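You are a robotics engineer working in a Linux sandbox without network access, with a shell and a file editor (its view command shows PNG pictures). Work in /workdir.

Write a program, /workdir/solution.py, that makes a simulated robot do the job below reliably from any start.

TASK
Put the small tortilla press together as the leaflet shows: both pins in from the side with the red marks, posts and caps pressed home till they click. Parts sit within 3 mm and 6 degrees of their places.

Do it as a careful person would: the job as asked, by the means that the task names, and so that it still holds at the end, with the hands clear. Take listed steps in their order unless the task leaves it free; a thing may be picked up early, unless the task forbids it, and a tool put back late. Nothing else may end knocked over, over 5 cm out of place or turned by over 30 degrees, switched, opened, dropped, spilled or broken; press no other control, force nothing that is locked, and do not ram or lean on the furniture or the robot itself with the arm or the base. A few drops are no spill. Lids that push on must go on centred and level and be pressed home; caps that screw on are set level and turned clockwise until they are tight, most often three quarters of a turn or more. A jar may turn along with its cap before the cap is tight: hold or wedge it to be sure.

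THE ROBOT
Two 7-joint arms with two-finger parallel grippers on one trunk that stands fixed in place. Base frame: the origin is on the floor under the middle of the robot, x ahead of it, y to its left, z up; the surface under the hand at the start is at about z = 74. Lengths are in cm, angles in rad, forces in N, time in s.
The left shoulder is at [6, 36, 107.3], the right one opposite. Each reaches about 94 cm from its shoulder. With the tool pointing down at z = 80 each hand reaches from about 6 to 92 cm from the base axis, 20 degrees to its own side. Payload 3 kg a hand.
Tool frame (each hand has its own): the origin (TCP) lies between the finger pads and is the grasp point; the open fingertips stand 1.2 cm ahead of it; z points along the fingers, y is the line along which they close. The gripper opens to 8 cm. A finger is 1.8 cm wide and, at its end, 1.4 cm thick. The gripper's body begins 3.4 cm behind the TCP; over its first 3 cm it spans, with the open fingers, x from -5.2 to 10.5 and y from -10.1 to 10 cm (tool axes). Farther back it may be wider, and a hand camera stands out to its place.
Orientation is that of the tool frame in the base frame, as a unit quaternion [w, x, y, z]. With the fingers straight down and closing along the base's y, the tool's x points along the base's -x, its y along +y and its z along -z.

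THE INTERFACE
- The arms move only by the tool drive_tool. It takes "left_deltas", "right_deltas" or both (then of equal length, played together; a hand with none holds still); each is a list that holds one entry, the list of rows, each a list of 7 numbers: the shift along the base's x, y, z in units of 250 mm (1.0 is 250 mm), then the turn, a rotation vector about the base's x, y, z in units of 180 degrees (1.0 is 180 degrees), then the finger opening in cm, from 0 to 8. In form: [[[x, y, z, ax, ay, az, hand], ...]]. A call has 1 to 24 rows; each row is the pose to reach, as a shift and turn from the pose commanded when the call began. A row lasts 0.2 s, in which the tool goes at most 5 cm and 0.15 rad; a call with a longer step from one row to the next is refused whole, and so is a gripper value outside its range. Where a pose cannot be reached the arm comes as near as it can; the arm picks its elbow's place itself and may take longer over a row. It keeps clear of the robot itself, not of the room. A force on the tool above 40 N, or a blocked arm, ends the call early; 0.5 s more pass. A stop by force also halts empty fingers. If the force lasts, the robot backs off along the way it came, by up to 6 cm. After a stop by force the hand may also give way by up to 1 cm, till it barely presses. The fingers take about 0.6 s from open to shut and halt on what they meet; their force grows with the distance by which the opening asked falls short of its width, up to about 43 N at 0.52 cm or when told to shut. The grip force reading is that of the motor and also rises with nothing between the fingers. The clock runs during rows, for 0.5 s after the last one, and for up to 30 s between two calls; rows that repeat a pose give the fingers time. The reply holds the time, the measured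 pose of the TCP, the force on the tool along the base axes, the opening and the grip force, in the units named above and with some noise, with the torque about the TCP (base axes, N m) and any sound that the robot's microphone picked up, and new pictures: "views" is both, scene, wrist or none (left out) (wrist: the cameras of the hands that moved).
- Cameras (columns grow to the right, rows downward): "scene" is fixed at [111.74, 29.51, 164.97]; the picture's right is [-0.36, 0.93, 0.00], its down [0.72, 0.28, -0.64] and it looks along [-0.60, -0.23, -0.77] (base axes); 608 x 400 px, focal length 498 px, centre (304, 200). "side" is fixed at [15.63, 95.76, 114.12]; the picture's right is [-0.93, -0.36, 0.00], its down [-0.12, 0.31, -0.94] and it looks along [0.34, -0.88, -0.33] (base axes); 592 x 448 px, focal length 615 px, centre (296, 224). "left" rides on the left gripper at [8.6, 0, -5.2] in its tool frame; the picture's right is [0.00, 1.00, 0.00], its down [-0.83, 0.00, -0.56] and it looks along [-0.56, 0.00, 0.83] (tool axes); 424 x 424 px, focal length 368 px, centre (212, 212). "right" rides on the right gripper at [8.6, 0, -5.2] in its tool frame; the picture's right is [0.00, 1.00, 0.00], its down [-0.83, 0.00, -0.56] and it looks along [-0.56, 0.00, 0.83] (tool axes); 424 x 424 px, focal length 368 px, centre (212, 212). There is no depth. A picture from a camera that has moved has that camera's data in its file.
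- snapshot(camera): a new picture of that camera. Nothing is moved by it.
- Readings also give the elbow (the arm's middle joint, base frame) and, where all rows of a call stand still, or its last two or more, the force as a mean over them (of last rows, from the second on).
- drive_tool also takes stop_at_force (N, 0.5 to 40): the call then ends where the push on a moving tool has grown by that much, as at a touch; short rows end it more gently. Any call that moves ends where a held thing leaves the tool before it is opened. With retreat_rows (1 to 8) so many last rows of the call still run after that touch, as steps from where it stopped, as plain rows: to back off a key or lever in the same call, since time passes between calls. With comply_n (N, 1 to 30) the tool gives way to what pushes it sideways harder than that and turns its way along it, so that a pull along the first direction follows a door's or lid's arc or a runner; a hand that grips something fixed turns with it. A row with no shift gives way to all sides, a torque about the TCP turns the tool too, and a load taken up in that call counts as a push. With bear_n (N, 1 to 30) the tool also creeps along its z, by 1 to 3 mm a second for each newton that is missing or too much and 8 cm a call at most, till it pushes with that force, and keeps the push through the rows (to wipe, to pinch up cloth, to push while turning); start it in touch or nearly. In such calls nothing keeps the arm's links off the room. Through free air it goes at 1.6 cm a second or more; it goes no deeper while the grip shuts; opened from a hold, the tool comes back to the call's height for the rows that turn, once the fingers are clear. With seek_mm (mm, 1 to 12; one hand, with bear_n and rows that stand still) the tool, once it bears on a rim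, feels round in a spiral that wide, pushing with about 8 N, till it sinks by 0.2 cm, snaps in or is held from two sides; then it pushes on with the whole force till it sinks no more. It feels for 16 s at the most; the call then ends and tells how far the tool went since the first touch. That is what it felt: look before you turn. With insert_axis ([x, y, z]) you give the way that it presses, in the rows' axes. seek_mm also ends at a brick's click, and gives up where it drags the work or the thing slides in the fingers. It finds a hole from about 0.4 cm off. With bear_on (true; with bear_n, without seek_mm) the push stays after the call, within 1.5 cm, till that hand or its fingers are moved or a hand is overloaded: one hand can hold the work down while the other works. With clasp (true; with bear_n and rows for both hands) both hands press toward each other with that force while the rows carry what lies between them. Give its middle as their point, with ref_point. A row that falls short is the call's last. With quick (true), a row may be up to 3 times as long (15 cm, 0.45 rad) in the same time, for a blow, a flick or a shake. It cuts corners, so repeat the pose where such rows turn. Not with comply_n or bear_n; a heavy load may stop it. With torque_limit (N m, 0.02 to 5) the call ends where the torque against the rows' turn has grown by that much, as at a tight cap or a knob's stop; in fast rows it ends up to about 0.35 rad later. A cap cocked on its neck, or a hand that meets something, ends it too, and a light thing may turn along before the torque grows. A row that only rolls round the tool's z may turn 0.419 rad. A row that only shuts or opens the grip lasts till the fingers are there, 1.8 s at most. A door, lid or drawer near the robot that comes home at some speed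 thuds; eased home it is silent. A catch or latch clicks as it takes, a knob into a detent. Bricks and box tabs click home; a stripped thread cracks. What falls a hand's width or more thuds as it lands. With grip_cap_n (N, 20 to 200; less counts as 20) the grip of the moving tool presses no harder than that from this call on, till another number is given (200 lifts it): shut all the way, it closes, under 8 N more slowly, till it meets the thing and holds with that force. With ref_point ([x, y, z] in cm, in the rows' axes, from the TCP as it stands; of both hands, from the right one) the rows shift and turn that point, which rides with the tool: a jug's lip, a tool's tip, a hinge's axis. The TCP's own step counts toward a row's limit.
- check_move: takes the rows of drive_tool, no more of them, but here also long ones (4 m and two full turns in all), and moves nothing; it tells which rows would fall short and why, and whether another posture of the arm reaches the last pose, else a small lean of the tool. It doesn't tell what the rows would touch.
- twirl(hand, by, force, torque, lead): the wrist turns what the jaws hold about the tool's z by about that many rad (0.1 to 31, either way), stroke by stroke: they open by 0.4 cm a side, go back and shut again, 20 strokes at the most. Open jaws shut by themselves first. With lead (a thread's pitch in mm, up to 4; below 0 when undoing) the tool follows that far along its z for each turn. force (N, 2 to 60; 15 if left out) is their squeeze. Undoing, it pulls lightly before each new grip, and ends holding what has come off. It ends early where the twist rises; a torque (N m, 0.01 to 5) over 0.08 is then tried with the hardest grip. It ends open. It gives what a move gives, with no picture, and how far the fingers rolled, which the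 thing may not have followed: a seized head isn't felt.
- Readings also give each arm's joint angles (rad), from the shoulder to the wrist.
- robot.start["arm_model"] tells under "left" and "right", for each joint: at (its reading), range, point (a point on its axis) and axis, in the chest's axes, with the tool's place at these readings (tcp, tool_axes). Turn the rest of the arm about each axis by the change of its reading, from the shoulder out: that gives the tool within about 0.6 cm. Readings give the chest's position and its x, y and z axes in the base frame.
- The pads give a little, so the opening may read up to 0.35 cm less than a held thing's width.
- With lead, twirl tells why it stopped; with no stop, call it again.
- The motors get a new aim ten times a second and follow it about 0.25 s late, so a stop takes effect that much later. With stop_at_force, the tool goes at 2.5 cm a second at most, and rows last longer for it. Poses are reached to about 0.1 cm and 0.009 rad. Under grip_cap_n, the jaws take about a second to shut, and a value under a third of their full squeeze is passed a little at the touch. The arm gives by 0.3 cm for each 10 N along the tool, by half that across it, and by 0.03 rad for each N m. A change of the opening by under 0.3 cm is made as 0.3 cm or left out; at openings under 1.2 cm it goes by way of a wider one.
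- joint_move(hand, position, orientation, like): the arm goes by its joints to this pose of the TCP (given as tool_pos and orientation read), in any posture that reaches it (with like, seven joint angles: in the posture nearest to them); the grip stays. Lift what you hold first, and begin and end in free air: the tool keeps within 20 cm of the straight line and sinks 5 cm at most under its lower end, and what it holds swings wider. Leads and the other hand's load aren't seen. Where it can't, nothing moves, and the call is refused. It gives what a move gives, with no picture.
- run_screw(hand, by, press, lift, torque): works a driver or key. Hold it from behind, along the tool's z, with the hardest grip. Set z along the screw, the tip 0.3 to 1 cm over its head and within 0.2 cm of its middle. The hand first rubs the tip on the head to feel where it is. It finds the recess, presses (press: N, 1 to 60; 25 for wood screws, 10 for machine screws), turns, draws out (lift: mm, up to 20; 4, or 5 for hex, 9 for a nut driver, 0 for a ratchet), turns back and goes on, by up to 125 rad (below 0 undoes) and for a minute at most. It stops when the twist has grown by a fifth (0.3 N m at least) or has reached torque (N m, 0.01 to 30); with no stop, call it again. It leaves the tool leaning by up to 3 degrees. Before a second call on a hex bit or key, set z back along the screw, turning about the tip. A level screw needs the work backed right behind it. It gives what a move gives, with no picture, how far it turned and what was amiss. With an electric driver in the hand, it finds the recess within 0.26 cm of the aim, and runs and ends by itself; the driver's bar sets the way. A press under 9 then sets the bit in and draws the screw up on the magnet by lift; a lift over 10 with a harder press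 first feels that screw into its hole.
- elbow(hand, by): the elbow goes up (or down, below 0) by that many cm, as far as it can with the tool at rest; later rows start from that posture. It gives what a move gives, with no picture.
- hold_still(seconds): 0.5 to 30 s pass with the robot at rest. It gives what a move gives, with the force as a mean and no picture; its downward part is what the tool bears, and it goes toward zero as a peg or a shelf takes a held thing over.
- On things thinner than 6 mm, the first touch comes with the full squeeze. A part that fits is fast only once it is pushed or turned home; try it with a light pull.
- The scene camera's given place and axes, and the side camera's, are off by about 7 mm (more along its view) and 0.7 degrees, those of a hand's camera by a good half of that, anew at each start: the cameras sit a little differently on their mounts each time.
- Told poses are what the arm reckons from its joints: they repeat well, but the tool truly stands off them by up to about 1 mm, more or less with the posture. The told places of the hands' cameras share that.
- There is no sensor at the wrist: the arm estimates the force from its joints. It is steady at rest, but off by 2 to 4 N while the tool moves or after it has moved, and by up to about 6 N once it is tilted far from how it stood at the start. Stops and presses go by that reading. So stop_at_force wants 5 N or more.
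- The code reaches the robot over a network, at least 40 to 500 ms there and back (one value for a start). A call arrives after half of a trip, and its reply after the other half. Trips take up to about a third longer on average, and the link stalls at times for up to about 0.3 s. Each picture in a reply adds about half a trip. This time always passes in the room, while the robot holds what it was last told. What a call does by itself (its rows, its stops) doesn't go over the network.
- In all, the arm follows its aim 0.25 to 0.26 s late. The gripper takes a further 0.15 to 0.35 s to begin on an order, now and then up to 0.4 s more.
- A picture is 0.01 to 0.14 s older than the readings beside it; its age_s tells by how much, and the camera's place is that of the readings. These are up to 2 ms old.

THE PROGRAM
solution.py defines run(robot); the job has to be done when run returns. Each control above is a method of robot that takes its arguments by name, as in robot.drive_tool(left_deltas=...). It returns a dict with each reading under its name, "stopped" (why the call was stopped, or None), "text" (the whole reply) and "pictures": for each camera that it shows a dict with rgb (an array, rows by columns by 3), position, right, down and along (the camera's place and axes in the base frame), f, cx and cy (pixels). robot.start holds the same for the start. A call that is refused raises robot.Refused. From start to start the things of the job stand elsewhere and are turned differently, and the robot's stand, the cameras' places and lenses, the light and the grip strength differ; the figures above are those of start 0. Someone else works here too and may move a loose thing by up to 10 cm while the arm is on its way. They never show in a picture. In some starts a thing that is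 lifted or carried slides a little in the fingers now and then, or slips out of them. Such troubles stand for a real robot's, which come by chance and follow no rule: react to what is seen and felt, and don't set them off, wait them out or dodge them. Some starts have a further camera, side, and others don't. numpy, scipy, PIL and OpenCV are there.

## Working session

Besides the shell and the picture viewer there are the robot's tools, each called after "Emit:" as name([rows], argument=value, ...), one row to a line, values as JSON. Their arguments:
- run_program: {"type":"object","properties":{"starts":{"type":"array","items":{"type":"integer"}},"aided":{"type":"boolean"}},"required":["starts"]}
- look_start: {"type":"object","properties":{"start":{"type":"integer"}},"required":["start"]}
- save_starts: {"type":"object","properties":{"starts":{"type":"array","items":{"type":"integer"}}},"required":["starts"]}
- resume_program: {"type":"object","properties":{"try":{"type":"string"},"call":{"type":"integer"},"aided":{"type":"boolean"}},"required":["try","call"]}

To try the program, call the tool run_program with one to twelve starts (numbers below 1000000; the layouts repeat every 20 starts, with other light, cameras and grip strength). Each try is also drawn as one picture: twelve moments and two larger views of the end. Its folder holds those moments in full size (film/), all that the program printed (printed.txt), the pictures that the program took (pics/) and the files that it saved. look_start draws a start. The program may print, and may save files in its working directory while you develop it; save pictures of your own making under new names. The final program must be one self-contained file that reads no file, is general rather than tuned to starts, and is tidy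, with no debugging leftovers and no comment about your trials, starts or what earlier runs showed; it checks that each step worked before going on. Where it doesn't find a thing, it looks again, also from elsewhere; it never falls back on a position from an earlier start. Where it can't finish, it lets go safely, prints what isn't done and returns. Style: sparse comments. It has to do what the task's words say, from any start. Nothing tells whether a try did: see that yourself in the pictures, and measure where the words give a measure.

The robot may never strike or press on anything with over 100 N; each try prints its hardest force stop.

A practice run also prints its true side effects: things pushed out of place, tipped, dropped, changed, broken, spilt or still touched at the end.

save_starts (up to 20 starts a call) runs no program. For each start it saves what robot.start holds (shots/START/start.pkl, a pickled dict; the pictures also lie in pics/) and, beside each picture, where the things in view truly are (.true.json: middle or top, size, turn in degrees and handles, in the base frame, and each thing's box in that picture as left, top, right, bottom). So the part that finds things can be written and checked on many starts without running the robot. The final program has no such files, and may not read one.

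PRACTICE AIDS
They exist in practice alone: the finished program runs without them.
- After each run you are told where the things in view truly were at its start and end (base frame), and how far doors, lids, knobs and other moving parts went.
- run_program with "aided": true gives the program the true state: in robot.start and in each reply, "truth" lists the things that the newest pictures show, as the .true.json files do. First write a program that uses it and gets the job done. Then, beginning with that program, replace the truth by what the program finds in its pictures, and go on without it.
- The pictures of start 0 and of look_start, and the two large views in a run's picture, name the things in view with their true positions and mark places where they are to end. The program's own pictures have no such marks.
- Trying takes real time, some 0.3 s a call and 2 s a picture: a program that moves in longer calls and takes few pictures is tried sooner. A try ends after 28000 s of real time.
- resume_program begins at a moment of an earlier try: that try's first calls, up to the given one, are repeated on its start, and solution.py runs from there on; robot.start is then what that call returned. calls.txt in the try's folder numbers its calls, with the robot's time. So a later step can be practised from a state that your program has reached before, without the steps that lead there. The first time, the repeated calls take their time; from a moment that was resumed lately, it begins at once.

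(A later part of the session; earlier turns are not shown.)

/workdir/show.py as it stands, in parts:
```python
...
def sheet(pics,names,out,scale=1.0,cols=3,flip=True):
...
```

```bash
cd /workdir && cat src/c_motion.py; cat tmp/t21.py; ls runs/054 | head -30; ls runs/054/*start64* | head; cat runs/054/*start64*/printed.txt
```

```text
# ---------------------------------------------------------------- arms

DOWN = turn('y', 180)
UP = np.array([0.0, 0.0, 1.0])
ARM = [(0, 0, 0), (0, 0, -20.7)]


class Trouble(Exception):
    """A step didn't go as it should."""


def lean_and_yaw(T):
    """Splits a tool's attitude into its lean from straight down and its turn about the vertical."""
    axis = np.array([T[1, 2], -T[0, 2], 0])
    lean = axis / (norm(axis) + 1e-12) * np.arctan2(norm(axis), -T[2, 2])
    return lean, heading(-Rotation.from_rotvec(-lean).apply(T[:3, 0]))


def tilt(T):
    return np.degrees(np.arccos(np.clip(-T[2, 2], -1, 1)))


def aimed(point, yaw, lean, distance):
    """The tool pose whose camera looks at the point from this far."""
    T = turn('z', yaw) @ turn('y', -lean) @ DOWN
    camera = T @ CAMERA
    return moved(T, point - camera[:3, 2] * distance - camera[:3, 3])


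class Hand:
    def __init__(self, robot, side, log):
        self.robot, self.side, self.log = robot, side, log
        self.sign = 1 if side == 'left' else -1
        self.shoulder = np.array(robot.start['chest position']) + robot.start['arm_model'][side]['point'][0]
        picture = robot.start['pictures'][side]
        self.focal, self.centre = picture['f'], np.array([picture['cx'], picture['cy']]) - 0.5
        self.mount, self.asked, self.other, self.lookouts = CAMERA, min(self.opening, 8.0), None, []
        self.rest = shift(40, 56 * self.sign, 103) @ DOWN

    def read(self, name):
        return np.array(self.log[-1][f'{self.side}_{name}'], float)

    @property
    def pose(self):
        T = shift(*self.read('tool_pos'))
        T[:3, :3] = Rotation.from_quat(np.roll(self.read('orientation'), -1)).as_matrix()
        return T

    @property
    def opening(self):
        return float(self.read('grip_width'))

    @property
    def empty(self):
        return self.opening < 0.25

    @property
    def wound(self):
        """Whether the shoulder's first and third joints have turned far against each other."""
        joints = self.read('joint angles')
        return abs(joints[0] - joints[2]) > 1.6

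    def unwind(self):
        self.log.append(self.robot.joint_move(
            hand=self.side, position=self.read('tool_pos').tolist(), orientation=self.read('orientation').tolist(),
            like=self.robot.start[self.side + '_joint angles']))
        note('unwind', None, None, self.side, self.read('joint angles'))  #D

    def wrist(self, T):
        return place(T, ARM[1]) - self.shoulder

    def yaw_in_range(self, T, joint7=-45.0):
        """The yaw, counted in the full turn that lies nearest to this angle of the last joint."""
        middle = heading(self.wrist(T)) + self.sign * joint7
        return middle + wrap(lean_and_yaw(T)[1] - middle)

    def strain(self, T):
        """0 for an easy pose, 1 at about the arm's limits."""
        roll = abs(self.yaw_in_range(T) - heading(self.wrist(T)) + 45 * self.sign)
        reach = norm(self.wrist(T))
        return max(0, (roll - 110) / 52, (reach - 68) / 11, (38 - reach) / 9, (tilt(T) - 25) / 40)

    def path(self, goals, step, swing=0.135):
        """Poses from here through the goals, turning the way that the wrist can."""
        T = self.pose
        yaw = self.yaw_in_range(T, np.degrees(self.read('joint angles')[6]))
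        state, poses = np.r_[T[:3, 3], lean_and_yaw(T)[0], np.radians(yaw)], []
        for goal in goals:
            change = np.r_[goal[:3, 3], lean_and_yaw(goal)[0], np.radians(self.yaw_in_range(goal))] - state
            n = int(np.ceil(max(norm(change[:3]) / step, (norm(change[3:6]) + abs(change[6])) / swing) - 1e-6))
            for k in range(1, n + 1):
                s = state + change * k / n
                poses.append(twist(s[:6]) @ turn('z', np.degrees(s[6])) @ DOWN)
            state = state + change
        return poses or [T]

    def rows(self, poses, start):
        rows, last = [], np.zeros(3)
        for T in poses:
            by = rotvec(T @ inv(start)) / np.pi
            last = min((by, by - 2 * by / (norm(by) + 1e-12)), key=lambda v: norm(v - last))
            rows.append([*(T[:3, 3] - start[:3, 3]) / 25, *last, self.asked])
        return {self.side + '_deltas': [np.round(rows, 6).tolist()]}

    def drive(self, poses, **options):
        """Plays the poses as rows; tells whether they ran to their end."""
        start = self.pose
        for k in range(0, len(poses), 22):
            now = poses[k:k + 22]
            self.log.append(self.robot.drive_tool(**self.rows(now, start), **options))
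            note('CALL', self, self.log[-1], now[-1])  #D
            if self.log[-1]['stopped'] or gap(self.pose, now[-1]) > 1.5:
                return False
            start = now[-1]
        return True

    def check(self, goals):
        """Whether the arm can follow the whole way, and whether it may get to its end."""
        poses = self.path(goals, 15, 0.6)
        poses = poses if len(poses) <= 24 else self.path(goals, 100, 1.2)[:24]
        try:
            text = self.robot.check_move(**self.rows(poses, self.pose))['text']
            note('CHECK', self, text)  #D
            return 'fall short' not in text, 'no clear posture' not in text
        except self.robot.Refused:
            return False, True

    def move(self, *goals, step=4.0, **options):
        """Drives through the goals; tells whether the hand got there."""
        ended = self.drive(self.path(goals, step), **options)
        return ended and gap(self.pose, goals[-1]) < 0.6 and angle(self.pose, goals[-1]) < 3

    def line(self, by, step):
        n, start = int(norm(by) / step) + 1, self.pose
        return [shift(*np.multiply(by, k / n)) @ start for k in range(1, n + 1)]

    def slide(self, by, step=1.0):
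        return self.drive(self.line(by, step))

    def feel(self, by, step=0.15, force=6, nudges=1):
        """A straight move that ends at a touch, or at so many of them; tells whether it did."""
        way = by / (norm(by) + 1e-9)
        end = self.pose[:3, 3] @ way + norm(by)
        lines = (self.line((end - self.pose[:3, 3] @ way) * way, step) for _ in range(nudges))
        return not any(self.drive(poses, stop_at_force=force) for poses in lines)

    def grip(self, opening):
        self.asked = float(opening)
        self.drive([self.pose] * 3)
from lk import *
j,V,Ls=upto(50,49,660,1)
part=j.lever
for pos,yaw in (((57,-24),90),((45,-11.6),0),((56,35),-90),((68,-20),0)):
  for side in (90,-90):
    T=shift(*pos,j.level)@turn('z',yaw)@shift(0,-11.8,0)@part.grounded(turn('y',side))
    part.put(part.tidy(T))
    p=j.choose_pickup(part,j.hands); q=j.choose_pickup(part,j.hands,spare=True)
    print(pos,yaw,side,p and p.cost, q and (round(q.cost,2),q.hand.side,q.width,q.gape,round(tilt(part.pose@q.roll@q.grip)),q.grip[:3,3],np.degrees(rotvec(q.roll)),[(round(c,2),np.degrees(rotvec(r)).round(),round(lowest(part.body(r)),1)) for c,r,_ in part.releases(q.grip,q.width)]))ls: cannot access 'runs/054': No such file or directory
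ls: cannot access 'runs/054/*start64*': No such file or directory
cat: 'runs/054/*start64*/printed.txt': No such file or directory
```

```bash
cd /workdir && ls runs | tail -25; ls runs/054_start64; cat runs/054_start64/printed.txt; ls runs/054_start64/pics | wc -l; ls runs/054_start64/film; tail -5 runs/054_start64/calls.txt; cat tmp/lk.py; cat resume.py; cat debug.py; cat build.sh
```

```text
048_start49
049_start49
050_start49
051_start49
052_start49
053_start51
053_start52
053_start53
053_start54
053_start55
053_start56
053_start57
053_start58
053_start59
053_start60
054_start61
054_start62
054_start63
054_start64
054_start65
054_start66
054_start67
054_start68
054_start69
054_start70
calls.txt
film
film.png
pics
printed.txt
solution.py
Trouble: the second post slipped out of the right hand.
Trouble: the lid slipped out of the left hand.
Trouble: the lever slipped out of the right hand.
Trouble: the lever slipped out of the right hand.
Trouble: the lever slipped out of the right hand.
Trouble: there is no way to take the lever.
Trouble: there is no way to take the lever.
Trouble: there is no way to take the lever.
Trouble: there is no way to take the lever.
Trouble: there is no way to take the lever.
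Trouble: there is no way to take the lever.
Not done: mounting the lever, mounting the short pin, mounting the short pin's cap.
246
00_0s.png
01_43s.png
02_108s.png
03_164s.png
04_233s.png
05_327s.png
06_462s.png
07_639s.png
08_876s.png
09_1025s.png
10_1215s.png
11_1413s.png
728 1411.7 s drive_tool
729 1411.7 s check_move
730 1412.5 s drive_tool
731 1412.6 s check_move
732 1413.4 s drive_tool
import sys; sys.path.insert(0,'/workdir/tmp')
from t2 import *
def looks(run,s):
    out=[]
    with open(f'/workdir/runs/{run:03d}_start{s}/looks.pkl','rb') as f:
        while True:
            try: out.append(pickle.load(f))
            except EOFError: return out
def restore(j,L):
    "state at the time of a look; returns its view"
    j.log.append(L['reply']);j.level=L['level']
    for h,m in zip(j.hands,L['mounts']): h.mount=m
    by={t.name:t for t in j.things+[j.board]};by.update(left=j.left,right=j.right)
    for n,lost,local,c in L['state']: by[n].lost,by[n].local,by[n].carrier=lost,local,by.get(c)
    p=L['reply']['pictures'][L['side']];getattr(j,L['side']).focal=p['f']
    return View(getattr(j,L['side']),L['reply'],j.things)
def upto(run,s,t,n):
    "job at the last look before time t, with the last n views"
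    Ls=[L for L in looks(run,s) if L['reply']['time']<=t][-n:];j=mkjob(s%20)
    return j,[restore(j,L) for L in Ls],Ls
def overlay(V,items,fn='/workdir/tmp/a.png',k=2,crop=None):
    ims=[]
    for v in V:
        im=cv2.resize(v.rgb[...,::-1].astype(np.uint8),None,fx=k,fy=k,interpolation=cv2.INTER_CUBIC)
        for th,T in items:
            p,uv,_,_=v.outline(th.figure,T,th)
            for u in uv: cv2.circle(im,tuple(int(x) for x in (u+.5)*k),1 if k>2 else 0,(0,255,0),-1)
        if crop is not None:
            c=np.clip((v.project(np.array([crop[0]]))[0]*k).astype(int),crop[1],424*k-crop[1]);im=im[c[1]-crop[1]:c[1]+crop[1],c[0]-crop[1]:c[0]+crop[1]]
        ims.append(im[::-1,::-1])
    cv2.imwrite(fn,np.hstack(ims))
"resume.py RUN START TIME [python to run on job first]: dev build that goes on from the last look before TIME"
import sys,pickle,base64,subprocess,zlib,re
run,s,t=map(int,sys.argv[1:4]);Ls=[]
with open(f'runs/{run:03d}_start{s}/looks.pkl','rb') as f:
    while True:
        try: Ls.append(pickle.load(f))
        except EOFError: break
L=[L for L in Ls if L['reply']['time']<=t+.5][-1];tm=L['reply']['time']
call=[l.split()[0] for l in open(f'runs/{run:03d}_start{s}/calls.txt') if l.split()[0].isdigit() and abs(float(l.split()[1])-tm)<.35 and 'drive' in l][-1]
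st=pickle.load(open(f'shots/{s%20}/start.pkl','rb'))
st['pictures']={k:{a:b for a,b in Ls[0 if k=='left' else 2]['reply']['pictures'][k].items() if a!='rgb'} for k in ('left','right')}
first=[x for x in Ls if x['reply']['time']>80][0]
blob=base64.b64encode(zlib.compress(pickle.dumps((st,L['state'],L['level'],L['mounts'],first['state'])))).decode()
subprocess.run('./build.sh')
open('solution.py','a').write(f'''
import base64,zlib
def run(robot):
    st,state,level,mounts,first=pickle.loads(zlib.decompress(base64.b64decode("{blob}")))
    class P:
        start=st
        def __getattr__(s,k): return getattr(robot,k)
    job=j=Job(P());DEBUG(j);j.log.append({{'text':'','stopped':None,**robot.start}});j.level=level;j.surveyed=True
    for h,m in zip(j.hands,mounts): h.mount=m
    by={{t.name:t for t in j.things+[j.board]}};by.update(left=j.left,right=j.right)
    for S in (first,state):
        for n,lost,local,c in S: by[n].lost,by[n].local,by[n].carrier=lost,local,by.get(c)
        if S is first: j.cradles=[p.body() for p in (j.lever,*j.pins,*j.caps) if p.known]
    for h in j.hands: h.asked=0.0 if j.held(h) or h.opening<.2 else min(8.0,h.opening)
    {sys.argv[4] if len(sys.argv)>4 else 'pass'}
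    job.assemble();job.clear_away();print('missing',[p.name for p in job.missing])
''')
print('try',f'{run:03d}_start{s}','call',call,'time',tm)


import pickle, time as _time, atexit
np.set_printoptions(precision=2, suppress=True, linewidth=200)
_J = []
_F = open('log.txt', 'w')
_LOOKS = []
_NAME = {BASE: ('press base', (0, -.8, 2.5)), LID: ('press lid', (0, 1.53, 1.72)), POST: ('press post', (0, 0, 4.03)), LEVER: ('press lever', (0, 11.8, 0)),
         LONG_PIN: ('long hinge pin', (5.65, 0, 0)), SHORT_PIN: ('short lever pin', (3.65, 0, 0)), CAP: ('pin cap', (0, 0, 0))}
def DEBUG(job): _J.append(job)
def _fmt(x):
    if isinstance(x, np.ndarray) and x.shape == (4, 4): return '[%s | %s]' % (' '.join('%.2f' % v for v in x[:3, 3]), ' '.join('%.1f' % v for v in np.degrees(rotvec(x))))
    if isinstance(x, tuple): return '(' + ','.join(map(_fmt, x)) + ')'
    return '%.2f' % x if isinstance(x, (float, np.floating)) else str(x)
def _true(job, thing, pose):
    if thing.shape not in _NAME: return ''
    name, mid = _NAME[thing.shape]
    for r in job.log[::-1][:40]:
        ts = [t for t in r.get('truth') or [] if t['name'] == name] if r.get('pictures') else []
        if ts:
            t = min(ts, key=lambda t: norm(place(pose, mid) - t['centre']))
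            return ' ERR %s tilt %s' % (place(pose, mid) - t['centre'], t.get('tilt'))
    return ''
def note(what, thing, pose, *values):
    job = _J[0] if _J else None
    if what == 'CHECK':
        if 'fall short' in pose:
            text = pose[pose.find('fall short'):]
            print('   check', thing.side, text[:130].split('\n')[0], file=_F)
        return
    if what == 'LOOK':
        r = job.log[-1]
        state = [(t.name, t.lost, t.local, getattr(t.carrier, 'side', getattr(t.carrier, 'name', None))) for t in job.things + [job.board]]
        with open('looks.pkl', 'ab') as f: pickle.dump(dict(side=thing.side, reply={k: v for k, v in r.items() if k != 'text'}, state=state, level=job.level, mounts=[h.mount for h in job.hands]), f)
        return
    if what == 'CALL':
        extra = [l for l in pose['text'].split('\n') if l.startswith('heard')]
        if pose['stopped'] and 'as much as was asked' not in pose['stopped']: extra.append(pose['stopped'][:200])
        if gap(thing.pose, values[0]) > 1.5 and not pose['stopped']: extra.append('short by %.1f' % gap(thing.pose, values[0]))
        if extra: print('  !', '%.0fs' % pose['time'], thing.side, thing.pose[:3, 3], extra, file=_F)
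        return
    where = '' if pose is None else '@%s %.0f' % (place(pose, thing.middle), heading(pose[:3, 0]))
    print('%.0fs' % (job.log[-1]['time'] if job else 0), what, thing.name if thing else '', where, *map(_fmt, values), _true(job, thing, pose) if job and pose is not None else '', file=_F)
    _F.flush()
_print = print
def print(*a, **k):
    _print(*a, **k)
    if 'file' not in k: _print('>>', *a, file=_F); _F.flush()
#!/bin/bash
# build.sh [final]
if [ "$1" = final ]; then cat src/*.py | grep -v '#D$' > solution.py; else cat src/*.py debug.py > solution.py; fi
python3 -m py_compile solution.py && wc -l solution.py
```

```bash
cd /workdir && cat src/b_vision.py
```

```text
# ---------------------------------------------------------------- pictures

CAMERA = shift(8.65, 0, -5.09) @ turn('y', -34.23) @ turn('z', 90)
# How many pixels far a fit looks for edges, step by step.
FINE, NARROW, WIDE = (3, 2, 2), (6, 4, 3, 2, 2), (12, 9, 6, 4, 3, 2, 2)
OPPONENT = np.array([[0.33, 0.34, 0.33], [1, -1, 0], [0.4, 0.4, -0.8]], np.float32)


def ramp(value, zero, one):
    return np.clip((value - zero) / (one - zero), 0, 1)


def pick_pixels(image, uv, how=cv2.INTER_LINEAR):
    uv = uv.astype(np.float32)
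    return cv2.remap(image, uv[..., 0], uv[..., 1], how, borderMode=cv2.BORDER_REPLICATE)


class Eye:
    """A hand's camera at some pose of that hand, with the things that may stand in its way."""

    def __init__(self, hand, tool, things):
        self.hand, self.tool, self.things, self.opening = hand, tool, things, hand.opening
        self.hands = [(hand, finger_boxes(hand.opening), tool),
                      (hand.other, HAND_BOXES + finger_boxes(hand.other.opening), hand.other.pose)]

    @property
    def camera(self):
        return self.tool @ self.hand.mount

    def project(self, points):
        local = place(inv(self.camera), points)
        return local[..., :2] / np.maximum(local[..., 2:], 1e-3) * self.hand.focal + self.hand.centre

    def sees(self, points, subject=None, margin=4):
        uv = self.project(points)
        seen = ((uv > margin) & (uv < 2 * self.hand.centre - margin)).all(1)
        things = [(t, t.shape.cores, t.pose) for t in self.things if t.known and not t.rides_on(subject)]
        for owner, boxes, pose in self.hands + things:
            if owner is not subject and seen.any():
                back = inv(pose)
                seen[seen] = ~ray_hits(place(back, points[seen]), place(back, self.camera[:3, 3]), boxes)
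        return seen

    def outline(self, shape, pose, subject):
        """For each edge sample in view: its point, its pixel, the edge's direction in the picture,
        and how many pixels the edge goes sideways as the point moves."""
        camera = self.camera
        samples = shape.edges(place(inv(pose), camera[:3, 3]))
        samples = samples[self.sees(place(pose, samples[:, :3] + samples[:, 6:]), subject)]
        points = place(pose, samples[:, :3])
        uv = self.project(points)
        tangent = self.project(points + 0.01 * samples[:, 3:6] @ pose[:3, :3].T) - uv
        keep = norm(tangent, axis=1) > 0.02
        points, uv, tangent = points[keep], uv[keep], tangent[keep] / norm(tangent[keep], axis=1, keepdims=True)
        normal = tangent[:, ::-1] * [-1, 1]
        slope = np.c_[normal * self.hand.focal, -((uv - self.hand.centre) * normal).sum(1)]
        return points, uv, tangent, slope / place(inv(camera), points)[:, 2:] @ camera[:3, :3].T

    def information(self, thing, point):
        points, _, _, slopes = self.outline(thing.figure, thing.pose, thing)
        J = twist_slopes(points, slopes, shift(*point))
        return J.T @ J


class View(Eye):
    """A hand camera's picture."""

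    def __init__(self, hand, reply, things):
        picture = reply['pictures'][hand.side]
        axes = np.array([picture[k] for k in ('right', 'down', 'along')], float).T
        tool = shift(*reply[hand.side + '_tool_pos'])
        tool[:3, :3] = Rotation.from_matrix(axes @ CAMERA[:3, :3].T).as_matrix()
        super().__init__(hand, tool, things)
        self.rgb = picture['rgb'].astype(np.float32)
        self.image = cv2.GaussianBlur(self.rgb, (0, 0), 0.6) @ OPPONENT.T
        self.slopes = np.gradient(self.image, axis=(1, 0))
        self.colours = self.colour_classes()

    def colour_classes(self):
        log = np.log(cv2.GaussianBlur(self.rgb, (0, 0), 1.0) + 8)
        r, g, b = log[:300].reshape(-1, 3).T
        neutral = (abs(r - b + 0.08) < 0.2) & (abs(2 * g - r - b) < 0.2) & (g > 4.1) & (g < 5.4)
        white = np.median(np.c_[r, g, b][neutral], 0) if neutral.sum() > 3000 else np.array([4.89, 4.92, 4.97])
        r, g, b = np.moveaxis(log - white.astype(np.float32), 2, 0)
        hue, grey = (r - g) / np.maximum(r - b, 0.1), ramp(abs(r - b), 0.25, 0.12)
        black = grey * ramp(g, -0.1, -0.45)
        ridge = cv2.morphologyEx(g, cv2.MORPH_TOPHAT, cv2.getStructuringElement(cv2.MORPH_ELLIPSE, (21, 21)))
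        shine = 0.75 * cv2.dilate(grey * ramp(ridge, 0.06, 0.16), np.ones((3, 3)))
        return {'grey': grey, 'wood': 1 - grey, 'black': black, 'bare': grey - black,
                'shiny': 0.25 + shine, 'dull': 1 - shine,
                'dark': ramp(r - g, 0.17, 0.28) * ramp(hue, 0.43, 0.5),
                'light': ramp(r - b, 0.15, 0.28) * ramp(r - g, 0.36, 0.27) * ramp(g, -0.35, -0.1)}

    def colour(self, name, points):
        return pick_pixels(self.colours[name], self.project(points)[None])[0]

    def measure(self, shape, pose, reach, subject=None):
        """For each edge sample in view: its point, how far the picture's edge lies from it (pixels),
        how strong that edge is, and how that distance changes as the point moves."""
        points, uv, tangent, slopes = self.outline(shape, pose, subject)
        if not len(points):
            return points, np.zeros(0), np.zeros(0), slopes
        normal = tangent[:, ::-1] * [-1, 1]
        offsets = np.arange(-reach - 0.5, reach + 0.6, 0.5)
        path = uv[:, None] + normal[:, None] * offsets[:, None]
        gx, gy = (sum(pick_pixels(s, path + k * tangent[:, None], cv2.INTER_CUBIC) for k in (-1, 0, 1)) / 3
                  for s in self.slopes)
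        across, along = (norm(gx * d[:, :1, None] + gy * d[:, 1:, None], axis=2) for d in (normal, tangent))
        peak = (across[:, 1:-1] >= across[:, :-2]) & (across[:, 1:-1] > across[:, 2:])
        strength = np.maximum(across - along, 0)[:, 1:-1] * peak
        edge = (np.sqrt(strength) * np.exp(-0.5 * (offsets[1:-1] / reach) ** 2)).argmax(1)
        rows = np.arange(len(points))
        a, b, c = (across[rows, edge + k] for k in range(3))
        miss = offsets[edge + 1] + np.clip(0.25 * (a - c) / np.minimum(a - 2 * b + c, -1e-6), -0.25, 0.25)
        return points, miss, ramp(strength[rows, edge], 1.0, 8.0), slopes

    def contrast(self, pose, centre, subject):
        """How a hole in a face across the x axis stands out from its rim; None where it isn't seen."""
        inner, outer = (place(pose, ring(centre, 0, radius, count=8)[:, :3]) for radius in (0.15, 0.6))
        sight = place(inv(pose), self.camera[:3, 3]) - centre
        if sight[0] * np.sign(centre[0]) < 0.35 * norm(sight) or not self.sees(inner, subject).all():
            return None
        inner, outer = (np.median(pick_pixels(self.image[..., 0], self.project(p)[None])) for p in (inner, outer))
        return abs(float(np.log((outer + 4) / (inner + 4))))


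def twist_slopes(points, slopes, frame):
    return np.hstack([slopes @ frame[:3, :3], np.cross(points - frame[:3, 3], slopes) @ frame[:3, :3]])


def robust_step(J, miss, weight, reach, spread, so_far):
    stiffness = 1 / np.maximum(spread, 1e-6) ** 2
    step = np.zeros(J.shape[1])
    for scale in (1.0, 0.6, 0.4, 0.3, 0.25, 0.25):
        w = weight / (1 + ((J @ step - miss) / (scale * reach)) ** 2) ** 1.5 * min(1, 2 / reach)
        step = np.linalg.solve(J.T @ (J * w[:, None]) + np.diag(stiffness), J.T @ (w * miss) - stiffness * so_far)
    return step


def spread(x, y, z, rx, ry, rz):
    return np.r_[x, y, z, np.radians([rx, ry, rz])]


def agreement(miss, weight):
    return weight * np.exp(-0.5 * (miss / 0.8) ** 2)


def support(miss, weight):
    return float(np.mean(agreement(miss, weight))) if len(miss) >= 12 else 0.0


def evenness(shape, pose, views, subject):
    """How well the weakest quarter of the outline is seen, against the whole of it."""
    weakest, whole = 0.0, 1e-6
    for view in views:
        points, miss, weight, _ = view.measure(shape, pose, 2, subject)
        if len(points) >= 24:
            uv = view.project(points)
            x, y = np.linalg.svd(uv - uv.mean(0), full_matrices=False)[0].T
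            sectors = np.array_split(np.argsort(np.arctan2(y, x)), 8)
            shares = sorted(np.mean(agreement(miss[k], weight[k])) for k in sectors)
            weakest, whole = weakest + len(points) * np.mean(shares[:2]), whole + len(points) * np.mean(shares)
    return weakest / whole


def fit(shape, pose, views, freedom, reaches, subject=None, carriers=None, pivot=None):
    """Moves the pose till the shape's edges lie on those of the views; returns it and how well they do.
    With carriers, the pose counts from these frames, one a view. Freedom is in the axes of the pivot."""
    carriers = carriers or [np.eye(4)] * len(views)
    pivot = shift(*pose[:3, 3]) if pivot is None else pivot
    first, total = pose, np.zeros(6)
    for k, reach in enumerate((*reaches, 2)):
        found = [v.measure(shape, c @ pose, reach, subject) for v, c in zip(views, carriers)]
        miss, weight = (np.concatenate([f[i] for f in found]) for i in (1, 2))
        if len(miss) < 12 or k == len(reaches):
            return pose, support(miss, weight)
        here = pivot @ shift(*total[:3])
        J = np.vstack([twist_slopes(f[0], f[3], c @ here) for f, c in zip(found, carriers)])
        total += robust_step(J, miss, weight, reach, freedom, total)
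        pose = pivot @ twist(total) @ inv(pivot) @ first


def calibrate(hand, views, part):
    """Finds how the camera sits on the hand, from the fingers and the base. Returns the base's pose and the fit."""
    freedom = np.r_[spread(0.5, 0.5, 0.5, 0.5, 0.5, 0.5), spread(3, 3, 0.3, 0.05, 0.05, 10), [0.03] * 3 * len(views)]
    total, first, base, hand.mount = np.zeros(len(freedom)), part.pose, part.pose, CAMERA
    for reach, finger_reach in ((14, 0), (10, 0), (7, 0), (5, 14), (4, 8), (3, 5), (2, 3), (2, 2)):
        rows, misses, weights = [], [], []
        for k, view in enumerate(views):
            own = slice(12 + 3 * k, 15 + 3 * k)
            targets = [(BASE, shift(*total[own]) @ base, reach, part)]
            if finger_reach:
                targets.append((finger_shape(view.opening), view.tool, finger_reach, hand))
            for shape, pose, width, subject in targets:
                points, miss, weight, slopes = view.measure(shape, pose, width, subject)
                J = np.zeros((len(miss), len(total)))
                J[:, :6] = -twist_slopes(points, slopes, view.camera)
                if shape is BASE:
                    J[:, 6:12], J[:, own] = twist_slopes(points, slopes, shift(*base[:3, 3])), slopes
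                rows.append(J)
                misses.append(miss)
                weights.append(weight)
        miss, weight = np.concatenate(misses), np.concatenate(weights)
        total += robust_step(np.vstack(rows), miss, weight, max(reach, finger_reach / 2), freedom, total)
        hand.mount = CAMERA @ twist(total[:6])
        base = shift(*first[:3, 3]) @ twist(total[6:12]) @ moved(first, 0)
    return base, support(miss, weight)


def colour_match(groups, pose, views, subject, least, counts=lambda points: True):
    """How well the groups of spots show their colours, from 1 down to the least for each that doesn't."""
    match = 1.0
    for name, spots in groups:
        points = place(pose, spots)
        values = np.concatenate([v.colour(name, points)[v.sees(points, subject) & counts(points)] for v in views])
        match *= least + (1 - least) * min(1.0, values.mean() / 0.8) if len(values) > 2 else 1
    return match


class Plan:
    """The views laid flat on level planes over a part of the table, for searching it."""
    BINS = 12

    def __init__(self, views, low, high, subject, cell):
        self.views, self.subject, self.cell, self.planes = views, subject, cell, {}
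        self.xs, self.ys = (np.arange(low[k], high[k], cell) for k in range(2))
        self.points = np.dstack(np.meshgrid(self.xs, self.ys, 0, indexing='ij'))

    def plane(self, height):
        if height not in self.planes:
            points = self.points + [0, 0, height]
            count, layers = np.zeros(points.shape[:2], np.float32), {}
            for view in self.views:
                coarse = points[::3, ::3]
                seen = view.sees(coarse.reshape(-1, 3), self.subject, 8).reshape(coarse.shape[:2])
                seen = np.kron(seen, np.ones((3, 3), np.float32))[:len(self.xs), :len(self.ys)]
                uv = view.project(points)
                blur = max(0.3, 0.4 * self.cell * view.hand.focal / max(view.camera[2, 3] - height, 5))
                gx, gy = np.gradient(pick_pixels(cv2.GaussianBlur(view.image, (0, 0), blur), uv), axis=(0, 1))
                c, s = (gy * gy - gx * gx).sum(2), -2 * (gx * gy).sum(2)
                size = np.hypot(c, s) + 1e-6
                gain = ramp(np.sqrt(size), 2, 10) / size
                new = {k: gain * np.maximum(c * np.cos(a) + s * np.sin(a), 0) ** 2 / size
                       for k, a in enumerate(np.arange(self.BINS, dtype=np.float32) * 2 * np.pi / self.BINS)}
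                new.update({name: pick_pixels(image, uv) for name, image in view.colours.items()})
                for key, layer in new.items():
                    layers[key] = layers.get(key, 0) + seen * layer
                count += seen
            self.planes[height] = {key: cv2.GaussianBlur(layer / np.maximum(count, 1), (0, 0), 0.7)
                                   for key, layer in layers.items()}
        return self.planes[height]

    def search(self, shape, rest, ground, area, yaws, count=8):
        """The likeliest poses of a shape that rests like this in the area, turned about the vertical."""
        rest = shift(z=ground) @ rest
        samples = shape.edges(place(inv(rest), [0, 0, 1000]))
        points, directions = place(rest, samples[:, :3]), samples[:, 3:6] @ rest[:3, :3].T
        level = abs(directions[:, 2]) < 0.5
        chosen = np.flatnonzero(level & (points[:, 2] >= min(points[level, 2].max() - 0.01, ground + 0.5)))
        chosen = chosen[np.linspace(0, len(chosen) - 1, min(len(chosen), 70)).astype(int)]
        probes = [(points[k], heading(directions[k]), 1 / len(chosen)) for k in chosen]
        for share, groups in ((0.5, shape.spots), (0.3, shape.beside)):
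            probes += [(point, name, share / len(spots) / len(groups))
                       for name, spots in groups for point in place(rest, spots)]
        middle = np.mean([p[0] for p in probes], 0) * [1, 1, 0]
        radius = max(norm((p[0] - middle)[:2]) for p in probes)
        nx, ny, peaks = len(self.xs), len(self.ys), []
        for yaw in np.arange(*yaws, min(10.0, np.degrees(2.5 * self.cell / radius))):
            spin, score = turn('z', yaw) @ shift(*-middle), np.zeros((nx, ny), np.float32)
            for point, kind, share in probes:
                key = kind if isinstance(kind, str) else round((kind + yaw) * self.BINS / 180) % self.BINS
                i, j = np.round(place(spin, point)[:2] / self.cell).astype(int)
                layer = self.plane(0.5 * round(point[2] / 0.5))[key][max(i, 0):nx + i, max(j, 0):ny + j]
                score[max(-i, 0):nx - i, max(-j, 0):ny - j] += np.float32(share) * layer
            score *= area
            for _ in range(5):
                i, j = np.unravel_index(score.argmax(), score.shape)
                at = shift(self.xs[i], self.ys[j], 0)
                peaks.append((score[i, j], yaw, at, at @ spin @ rest))
                score[max(0, i - 8):i + 9, max(0, j - 8):j + 9] = 0
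        kept = []
        for peak in sorted(peaks, key=lambda p: -p[0]):
            if len(kept) < count and all(gap(peak[2], k[2]) > 1.5 or abs(wrap(peak[1] - k[1])) > 60 for k in kept):
                kept.append(peak)
        return [peak[3] for peak in kept]
```

```bash
cd /workdir && ls runs/054_start64/pics | grep png | tr '\n' ' '; echo; cat runs/054_start64/pics/$(ls runs/054_start64/pics | grep json | tail -1); grep -v check_move runs/054_start64/calls.txt | awk '{printf "%s:%s ", $1, $2}' | cut -c1-6000
```

```text
000_left.png 000_right.png 000_scene.png 000_side.png 003_left.png 007_left.png 013_right.png 016_right.png 023_left.png 027_left.png 030_left.png 034_left.png 040_right.png 043_right.png 047_right.png 051_right.png 058_left.png 061_left.png 067_left.png 075_left.png 079_right.png 082_right.png 102_right.png 106_right.png 114_right.png 129_right.png 133_right.png 137_right.png 140_right.png 145_right.png 152_right.png 156_left.png 160_left.png 180_left.png 183_left.png 187_left.png 197_left.png 201_left.png 204_left.png 207_left.png 212_left.png 228_left.png 232_left.png 235_left.png 239_left.png 243_left.png 252_left.png 255_right.png 258_right.png 270_left.png 275_left.png 280_right.png 284_right.png 289_right.png 296_right.png 299_left.png 302_left.png 327_left.png 330_left.png 338_left.png 348_left.png 351_right.png 355_right.png 391_right.png 396_right.png 400_right.png 416_right.png 421_right.png 424_right.png 428_right.png 432_right.png 445_right.png 448_right.png 452_right.png 465_right.png 468_right.png 472_right.png 484_right.png 488_right.png 492_right.png 505_right.png 508_right.png 512_right.png 525_right.png 528_right.png 532_right.png 545_right.png 548_right.png 552_right.png 566_right.png 570_right.png 574_right.png 578_right.png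 582_right.png 595_right.png 598_right.png 603_right.png 616_right.png 619_right.png 623_right.png 636_right.png 640_right.png 644_right.png 657_right.png 660_right.png 664_right.png 678_right.png 681_right.png 685_right.png 699_right.png 703_right.png 707_right.png 710_right.png 719_right.png 722_right.png 731_right.png 734_right.png 745_right.png 748_right.png 757_right.png 761_right.png 770_right.png 773_right.png 
{"position": [82.94, -32.77, 99.74], "right": [-0.8683, -0.4961, 0.0007], "down": [-0.4321, 0.757, 0.4902], "along": [-0.2437, 0.4253, -0.8716], "f": 368.3, "cx": 212.0, "cy": 212.0, "age_s": 0.033}2:2.5 3:3.3 5:6.0 6:7.5 8:10.2 10:12.3 11:13.1 13:15.3 14:16.0 16:18.4 18:30.9 19:31.7 21:34.2 22:35.0 24:37.2 25:38.0 27:42.7 28:43.5 30:47.4 32:50.9 33:51.7 35:54.2 36:55.0 38:57.1 39:57.9 41:62.4 42:63.2 44:96.9 46:101.9 47:102.7 49:106.9 50:107.7 51:113.2 53:118.1 54:118.9 55:120.3 56:123.0 57:124.8 58:126.4 60:128.5 61:129.3 63:133.3 64:134.1 66:138.5 67:139.3 69:144.4 70:145.4 71:151.8 72:154.8 73:156.6 74:158.1 75:159.7 76:161.3 77:162.1 78:163.9 79:165.2 81:168.4 83:171.3 84:172.1 86:176.4 87:177.2 89:183.4 90:185.6 91:187.2 93:190.3 94:191.1 95:192.2 96:193.0 97:195.8 98:197.4 99:199.0 101:199.9 103:200.8 105:204.1 107:207.7 108:209.2 110:213.0 111:213.8 113:220.9 114:221.7 116:225.8 117:226.5 118:231.6 120:233.4 121:234.2 122:235.6 123:238.4 124:239.9 125:241.5 127:243.6 128:244.5 130:249.3 131:250.1 133:255.3 134:257.5 135:258.2 137:262.4 138:265.2 139:271.2 140:274.2 141:276.0 142:277.6 143:279.2 144:280.7 145:281.5 146:283.5 147:284.9 149:290.6 151:294.4 152:295.2 154:297.9 155:298.7 156:307.6 158:309.5 159:310.3 160:311.8 161:314.6 162:316.2 163:318.4 164:319.8 165:321.1 167:323.9 168:324.7 170:327.5 171:328.3 173:337.4 174:338.2 176:342.2 177:343.0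 178:348.1 180:353.0 181:353.8 182:355.3 183:357.8 184:359.4 185:361.0 187:362.9 189:363.7 191:365.4 193:367.4 195:371.2 196:372.0 198:377.2 199:378.2 200:379.0 202:385.7 203:386.5 205:390.4 206:391.2 207:396.7 209:401.6 210:402.3 211:403.8 212:406.4 213:407.9 214:409.5 216:414.9 217:418.5 218:419.3 220:422.6 221:423.4 223:426.8 224:427.6 226:432.3 227:438.2 228:441.4 229:444.1 230:445.7 231:447.1 233:453.3 234:455.1 235:455.9 237:461.1 238:461.9 239:462.6 241:467.4 243:470.4 244:471.2 246:476.4 247:478.0 248:478.8 249:484.1 251:487.2 252:488.0 253:489.4 254:492.0 255:493.6 256:495.2 258:498.9 259:499.7 261:503.6 262:504.4 264:508.3 265:509.1 267:512.7 268:517.4 269:521.3 270:522.0 271:525.2 272:530.2 273:535.2 274:536.6 275:537.9 276:539.3 278:540.7 280:545.8 281:550.8 282:554.6 283:555.6 285:559.2 287:562.3 288:563.1 290:567.6 291:568.4 293:574.6 294:576.8 295:578.4 297:581.7 298:582.5 299:583.6 300:584.4 301:589.4 302:591.2 303:592.0 304:593.4 305:595.0 307:597.2 308:598.0 310:602.1 311:602.9 313:606.1 314:606.9 316:610.8 317:616.1 319:622.1 322:628.0 323:629.6 324:630.8 325:631.6 326:636.4 327:638.0 328:639.4 330:641.2 331:644.6 332:646.0 333:647.4 334:648.8 335:650.1 336:651.5 337:652.9 338:654.3 339:655.1 340:655.9 341:656.8 342:657.6 343:659.4 344:660.4 346:663.7 348:667.1 349:667.9 351:673.2 352:674.0 353:674.7 354:682.9 356:685.8 357:686.6 358:687.8 359:688.6 360:691.4 361:693.0 362:694.5 364:696.7 366:697.6 368:698.4 370:702.1 372:704.9 373:705.7 375:710.9 376:712.6 377:713.4 379:722.6 380:723.4 382:728.7 383:729.6 384:730.4 385:738.4 387:741.5 388:742.3 389:743.7 390:746.2 391:748.0 392:749.6 394:750.7 395:754.3 396:755.9 397:757.2 399:760.4 400:761.1 402:764.1 403:764.9 404:771.7 406:773.5 407:774.3 408:775.7 409:778.5 410:780.1 411:781.6 413:782.7 414:786.6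 415:788.2 416:789.7 418:793.3 419:794.0 421:798.2 422:799.0 423:805.7 425:807.9 426:808.6 427:810.0 428:812.6 429:814.1 430:815.7 432:816.8 433:820.4 434:821.9 435:823.2 437:826.7 438:827.5 440:831.6 441:832.4 442:838.9 444:841.0 445:841.8 446:843.2 447:843.9 448:846.7 449:848.3 450:849.9 452:850.9 453:854.5 454:855.9 455:857.3 457:860.7 458:861.5 460:865.6 461:866.4 462:873.2 464:875.2 465:876.0 466:877.4 467:880.0 468:881.6 469:883.1 471:884.2 472:888.1 473:889.5 474:890.9 476:894.4 477:895.2 479:899.4 480:900.1 481:906.4 483:908.5 484:909.2 485:910.6 486:913.4 487:915.0 488:916.5 490:917.6 491:921.5 492:923.1 493:924.5 495:928.1 496:928.9 498:933.0 499:933.8 500:940.1 502:942.2 503:943.0 504:944.4 505:945.2 506:947.7 507:949.3 508:951.1 510:952.0 512:953.0 514:956.3 516:959.1 517:959.8 519:965.0 520:966.1 521:966.9 523:975.3 524:976.1 526:981.2 527:982.0 528:982.8 529:989.8 531:993.0 532:993.8 533:995.0 534:995.8 535:998.6 536:1000.1 537:1001.7 539:1002.8 540:1006.3 541:1007.6 542:1009.0 544:1012.6 545:1013.4 547:1017.7 548:1018.5 549:1025.4 551:1027.2 552:1028.0 553:1029.2 554:1030.0 555:1032.5 556:1034.1 557:1035.7 559:1036.8 560:1040.2 561:1041.5 562:1042.9 564:1046.5 565:1047.3 567:1051.4 568:1052.2 569:1059.0 571:1060.9 572:1061.7 573:1063.0 574:1063.8 575:1066.4 576:1068.2 577:1069.8 579:1070.8 580:1074.4 581:1076.0 582:1077.3 584:1079.3 585:1080.1 587:1083.2 588:1084.0 589:1090.8 591:1094.0 592:1094.8 593:1096.2 594:1097.0 595:1099.7 596:1101.5 597:1103.1 599:1104.2 600:1107.8 601:1109.2 602:1110.5 604:1112.3 605:1113.1 607:1116.4 608:1117.2 609:1124.3 611:1127.5 612:1128.3 613:1129.5 614:1130.3 615:1132.9 616:1134.4 617:1136.0 619:1137.1 620:1140.7 621:1142.2 622:1143.6 624:1145.5 625:1146.2 627:1149.4 628:1150.2 629:1157.6 631:1160.9 632:1161.7 633:1162.9 634:1163.7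 635:1166.3 636:1167.8 637:1169.5 639:1170.4 641:1171.6 643:1175.9 645:1179.4 646:1180.2 648:1185.5 649:1186.7 650:1187.5 652:1220.3 653:1221.1 655:1224.6 656:1225.4 658:1231.6 660:1232.5 662:1236.0 664:1239.8 665:1241.3 667:1245.5 668:1246.3 670:1266.2 672:1267.1 674:1271.2 676:1274.3 677:1275.1 679:1279.2 680:1280.0 682:1299.5 684:1300.4 686:1304.5 687:1307.3 689:1310.4 690:1311.2 692:1315.3 693:1316.1 695:1335.5 697:1336.4 699:1340.5 701:1344.3 702:1345.8 704:1350.0 705:1350.7 707:1369.8 709:1370.6 711:1374.7 713:1377.7 714:1378.5 716:1382.7 717:1383.5 719:1402.5 721:1403.3 723:1407.4 724:1409.9 726:1410.8 728:1411.7 730:1412.5 732:1413.4 
```

```bash
cd /workdir && cat > tmp/sheet.py <<'E'
import sys,cv2,numpy as np,glob
d=sys.argv[1];a,b=int(sys.argv[2]),int(sys.argv[3]);n=int(sys.argv[4]) if len(sys.argv)>4 else 8;sz=int(sys.argv[5]) if len(sys.argv)>5 else 230
fs=[f for f in sorted(glob.glob(f'/workdir/runs/{d}/pics/*.png'),key=lambda f:int(f.split('/')[-1].split('_')[0])) if a<=int(f.split('/')[-1].split('_')[0])<=b]
ims=[]
for f in fs:
    im=cv2.resize(cv2.imread(f)[::-1,::-1],(sz,sz),interpolation=cv2.INTER_AREA);cv2.putText(im,f.split('/')[-1][:-4],(3,14),0,.5,(0,0,255),1);ims.append(im)
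while len(ims)%n: ims.append(np.zeros_like(ims[0]))
cv2.imwrite('/workdir/tmp/sheet.png',np.vstack([np.hstack(ims[k:k+n]) for k in range(0,len(ims),n)]))
E
python3 tmp/sheet.py 054_start64 391 565 7 250
```

```text
(no output)
```

View /workdir/tmp/sheet.png

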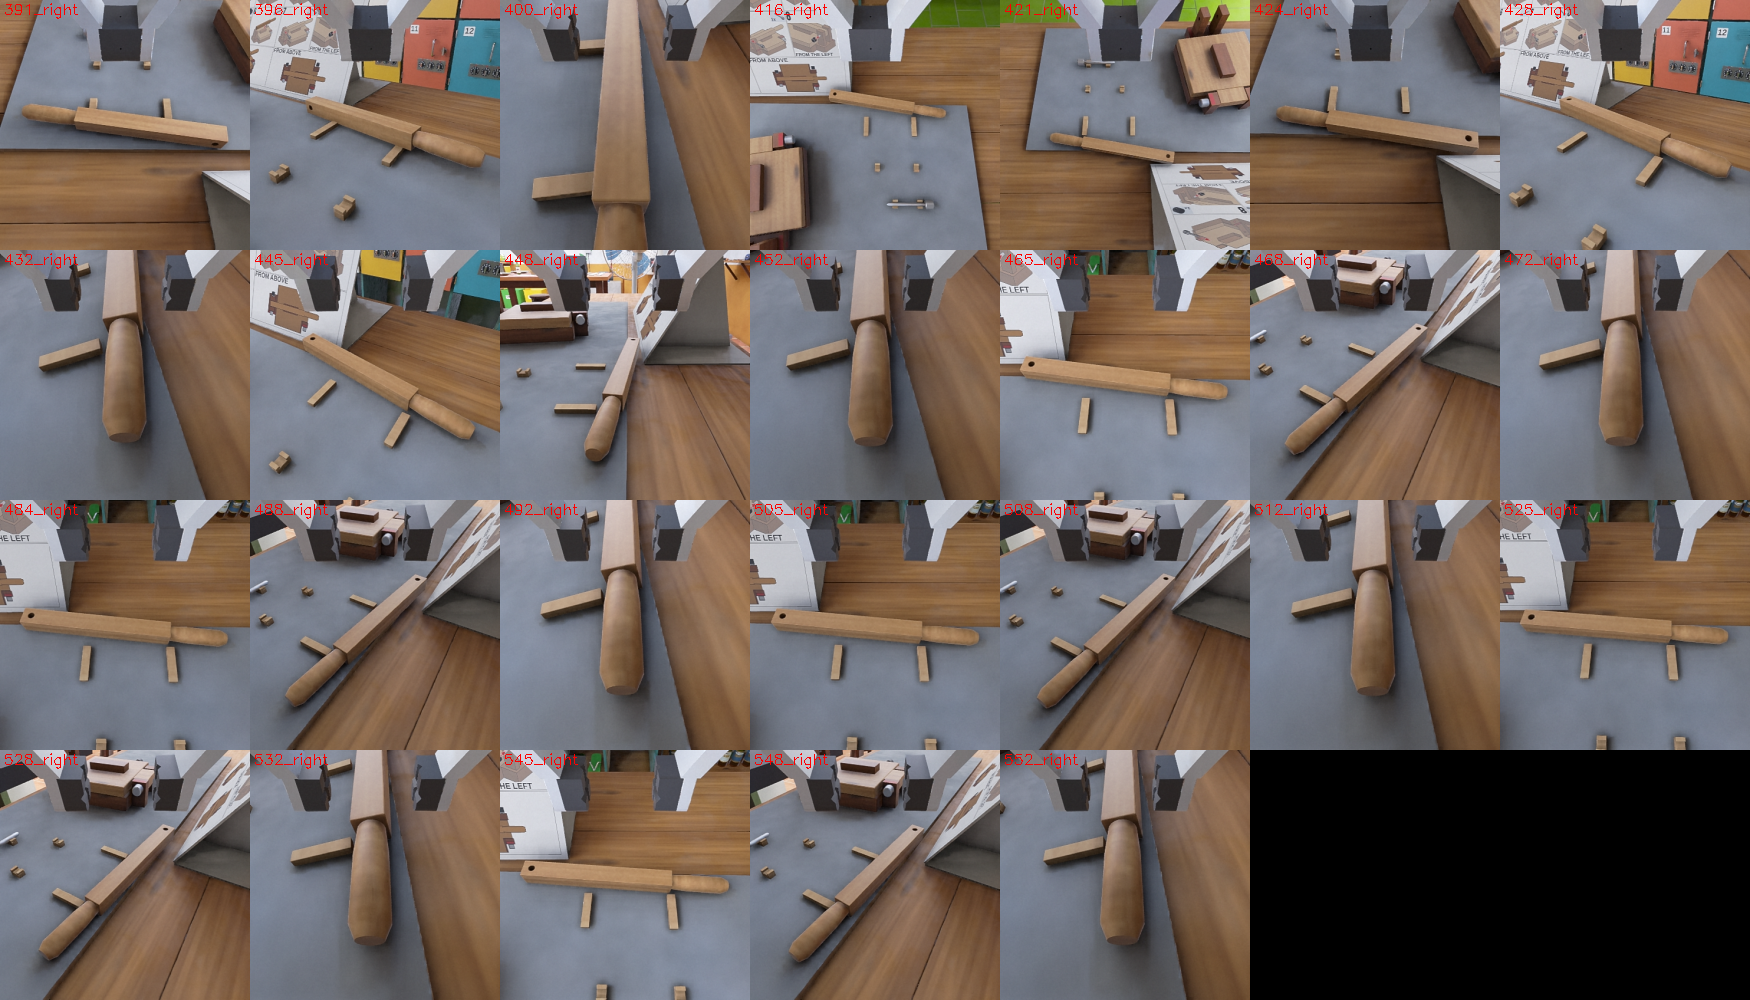

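```bash
cd /workdir && python3 - <<'E'
import cv2,numpy as np
d='runs/054_start64/pics/'
fs=['013_right','016_right','391_right','396_right','566_right','570_right','574_right','578_right','582_right','595_right','598_right','603_right','685_right','699_right','703_right','707_right']
ims=[]
for f in fs:
    im=cv2.imread(d+f+'.png')[::-1,::-1].copy();cv2.putText(im,f,(3,14),0,.5,(0,0,255),1);ims.append(im)
cv2.imwrite('tmp/sheet.png',np.vstack([np.hstack(ims[k:k+4]) for k in range(0,16,4)]))
E
./build.sh
```

```text
1978 solution.py
```

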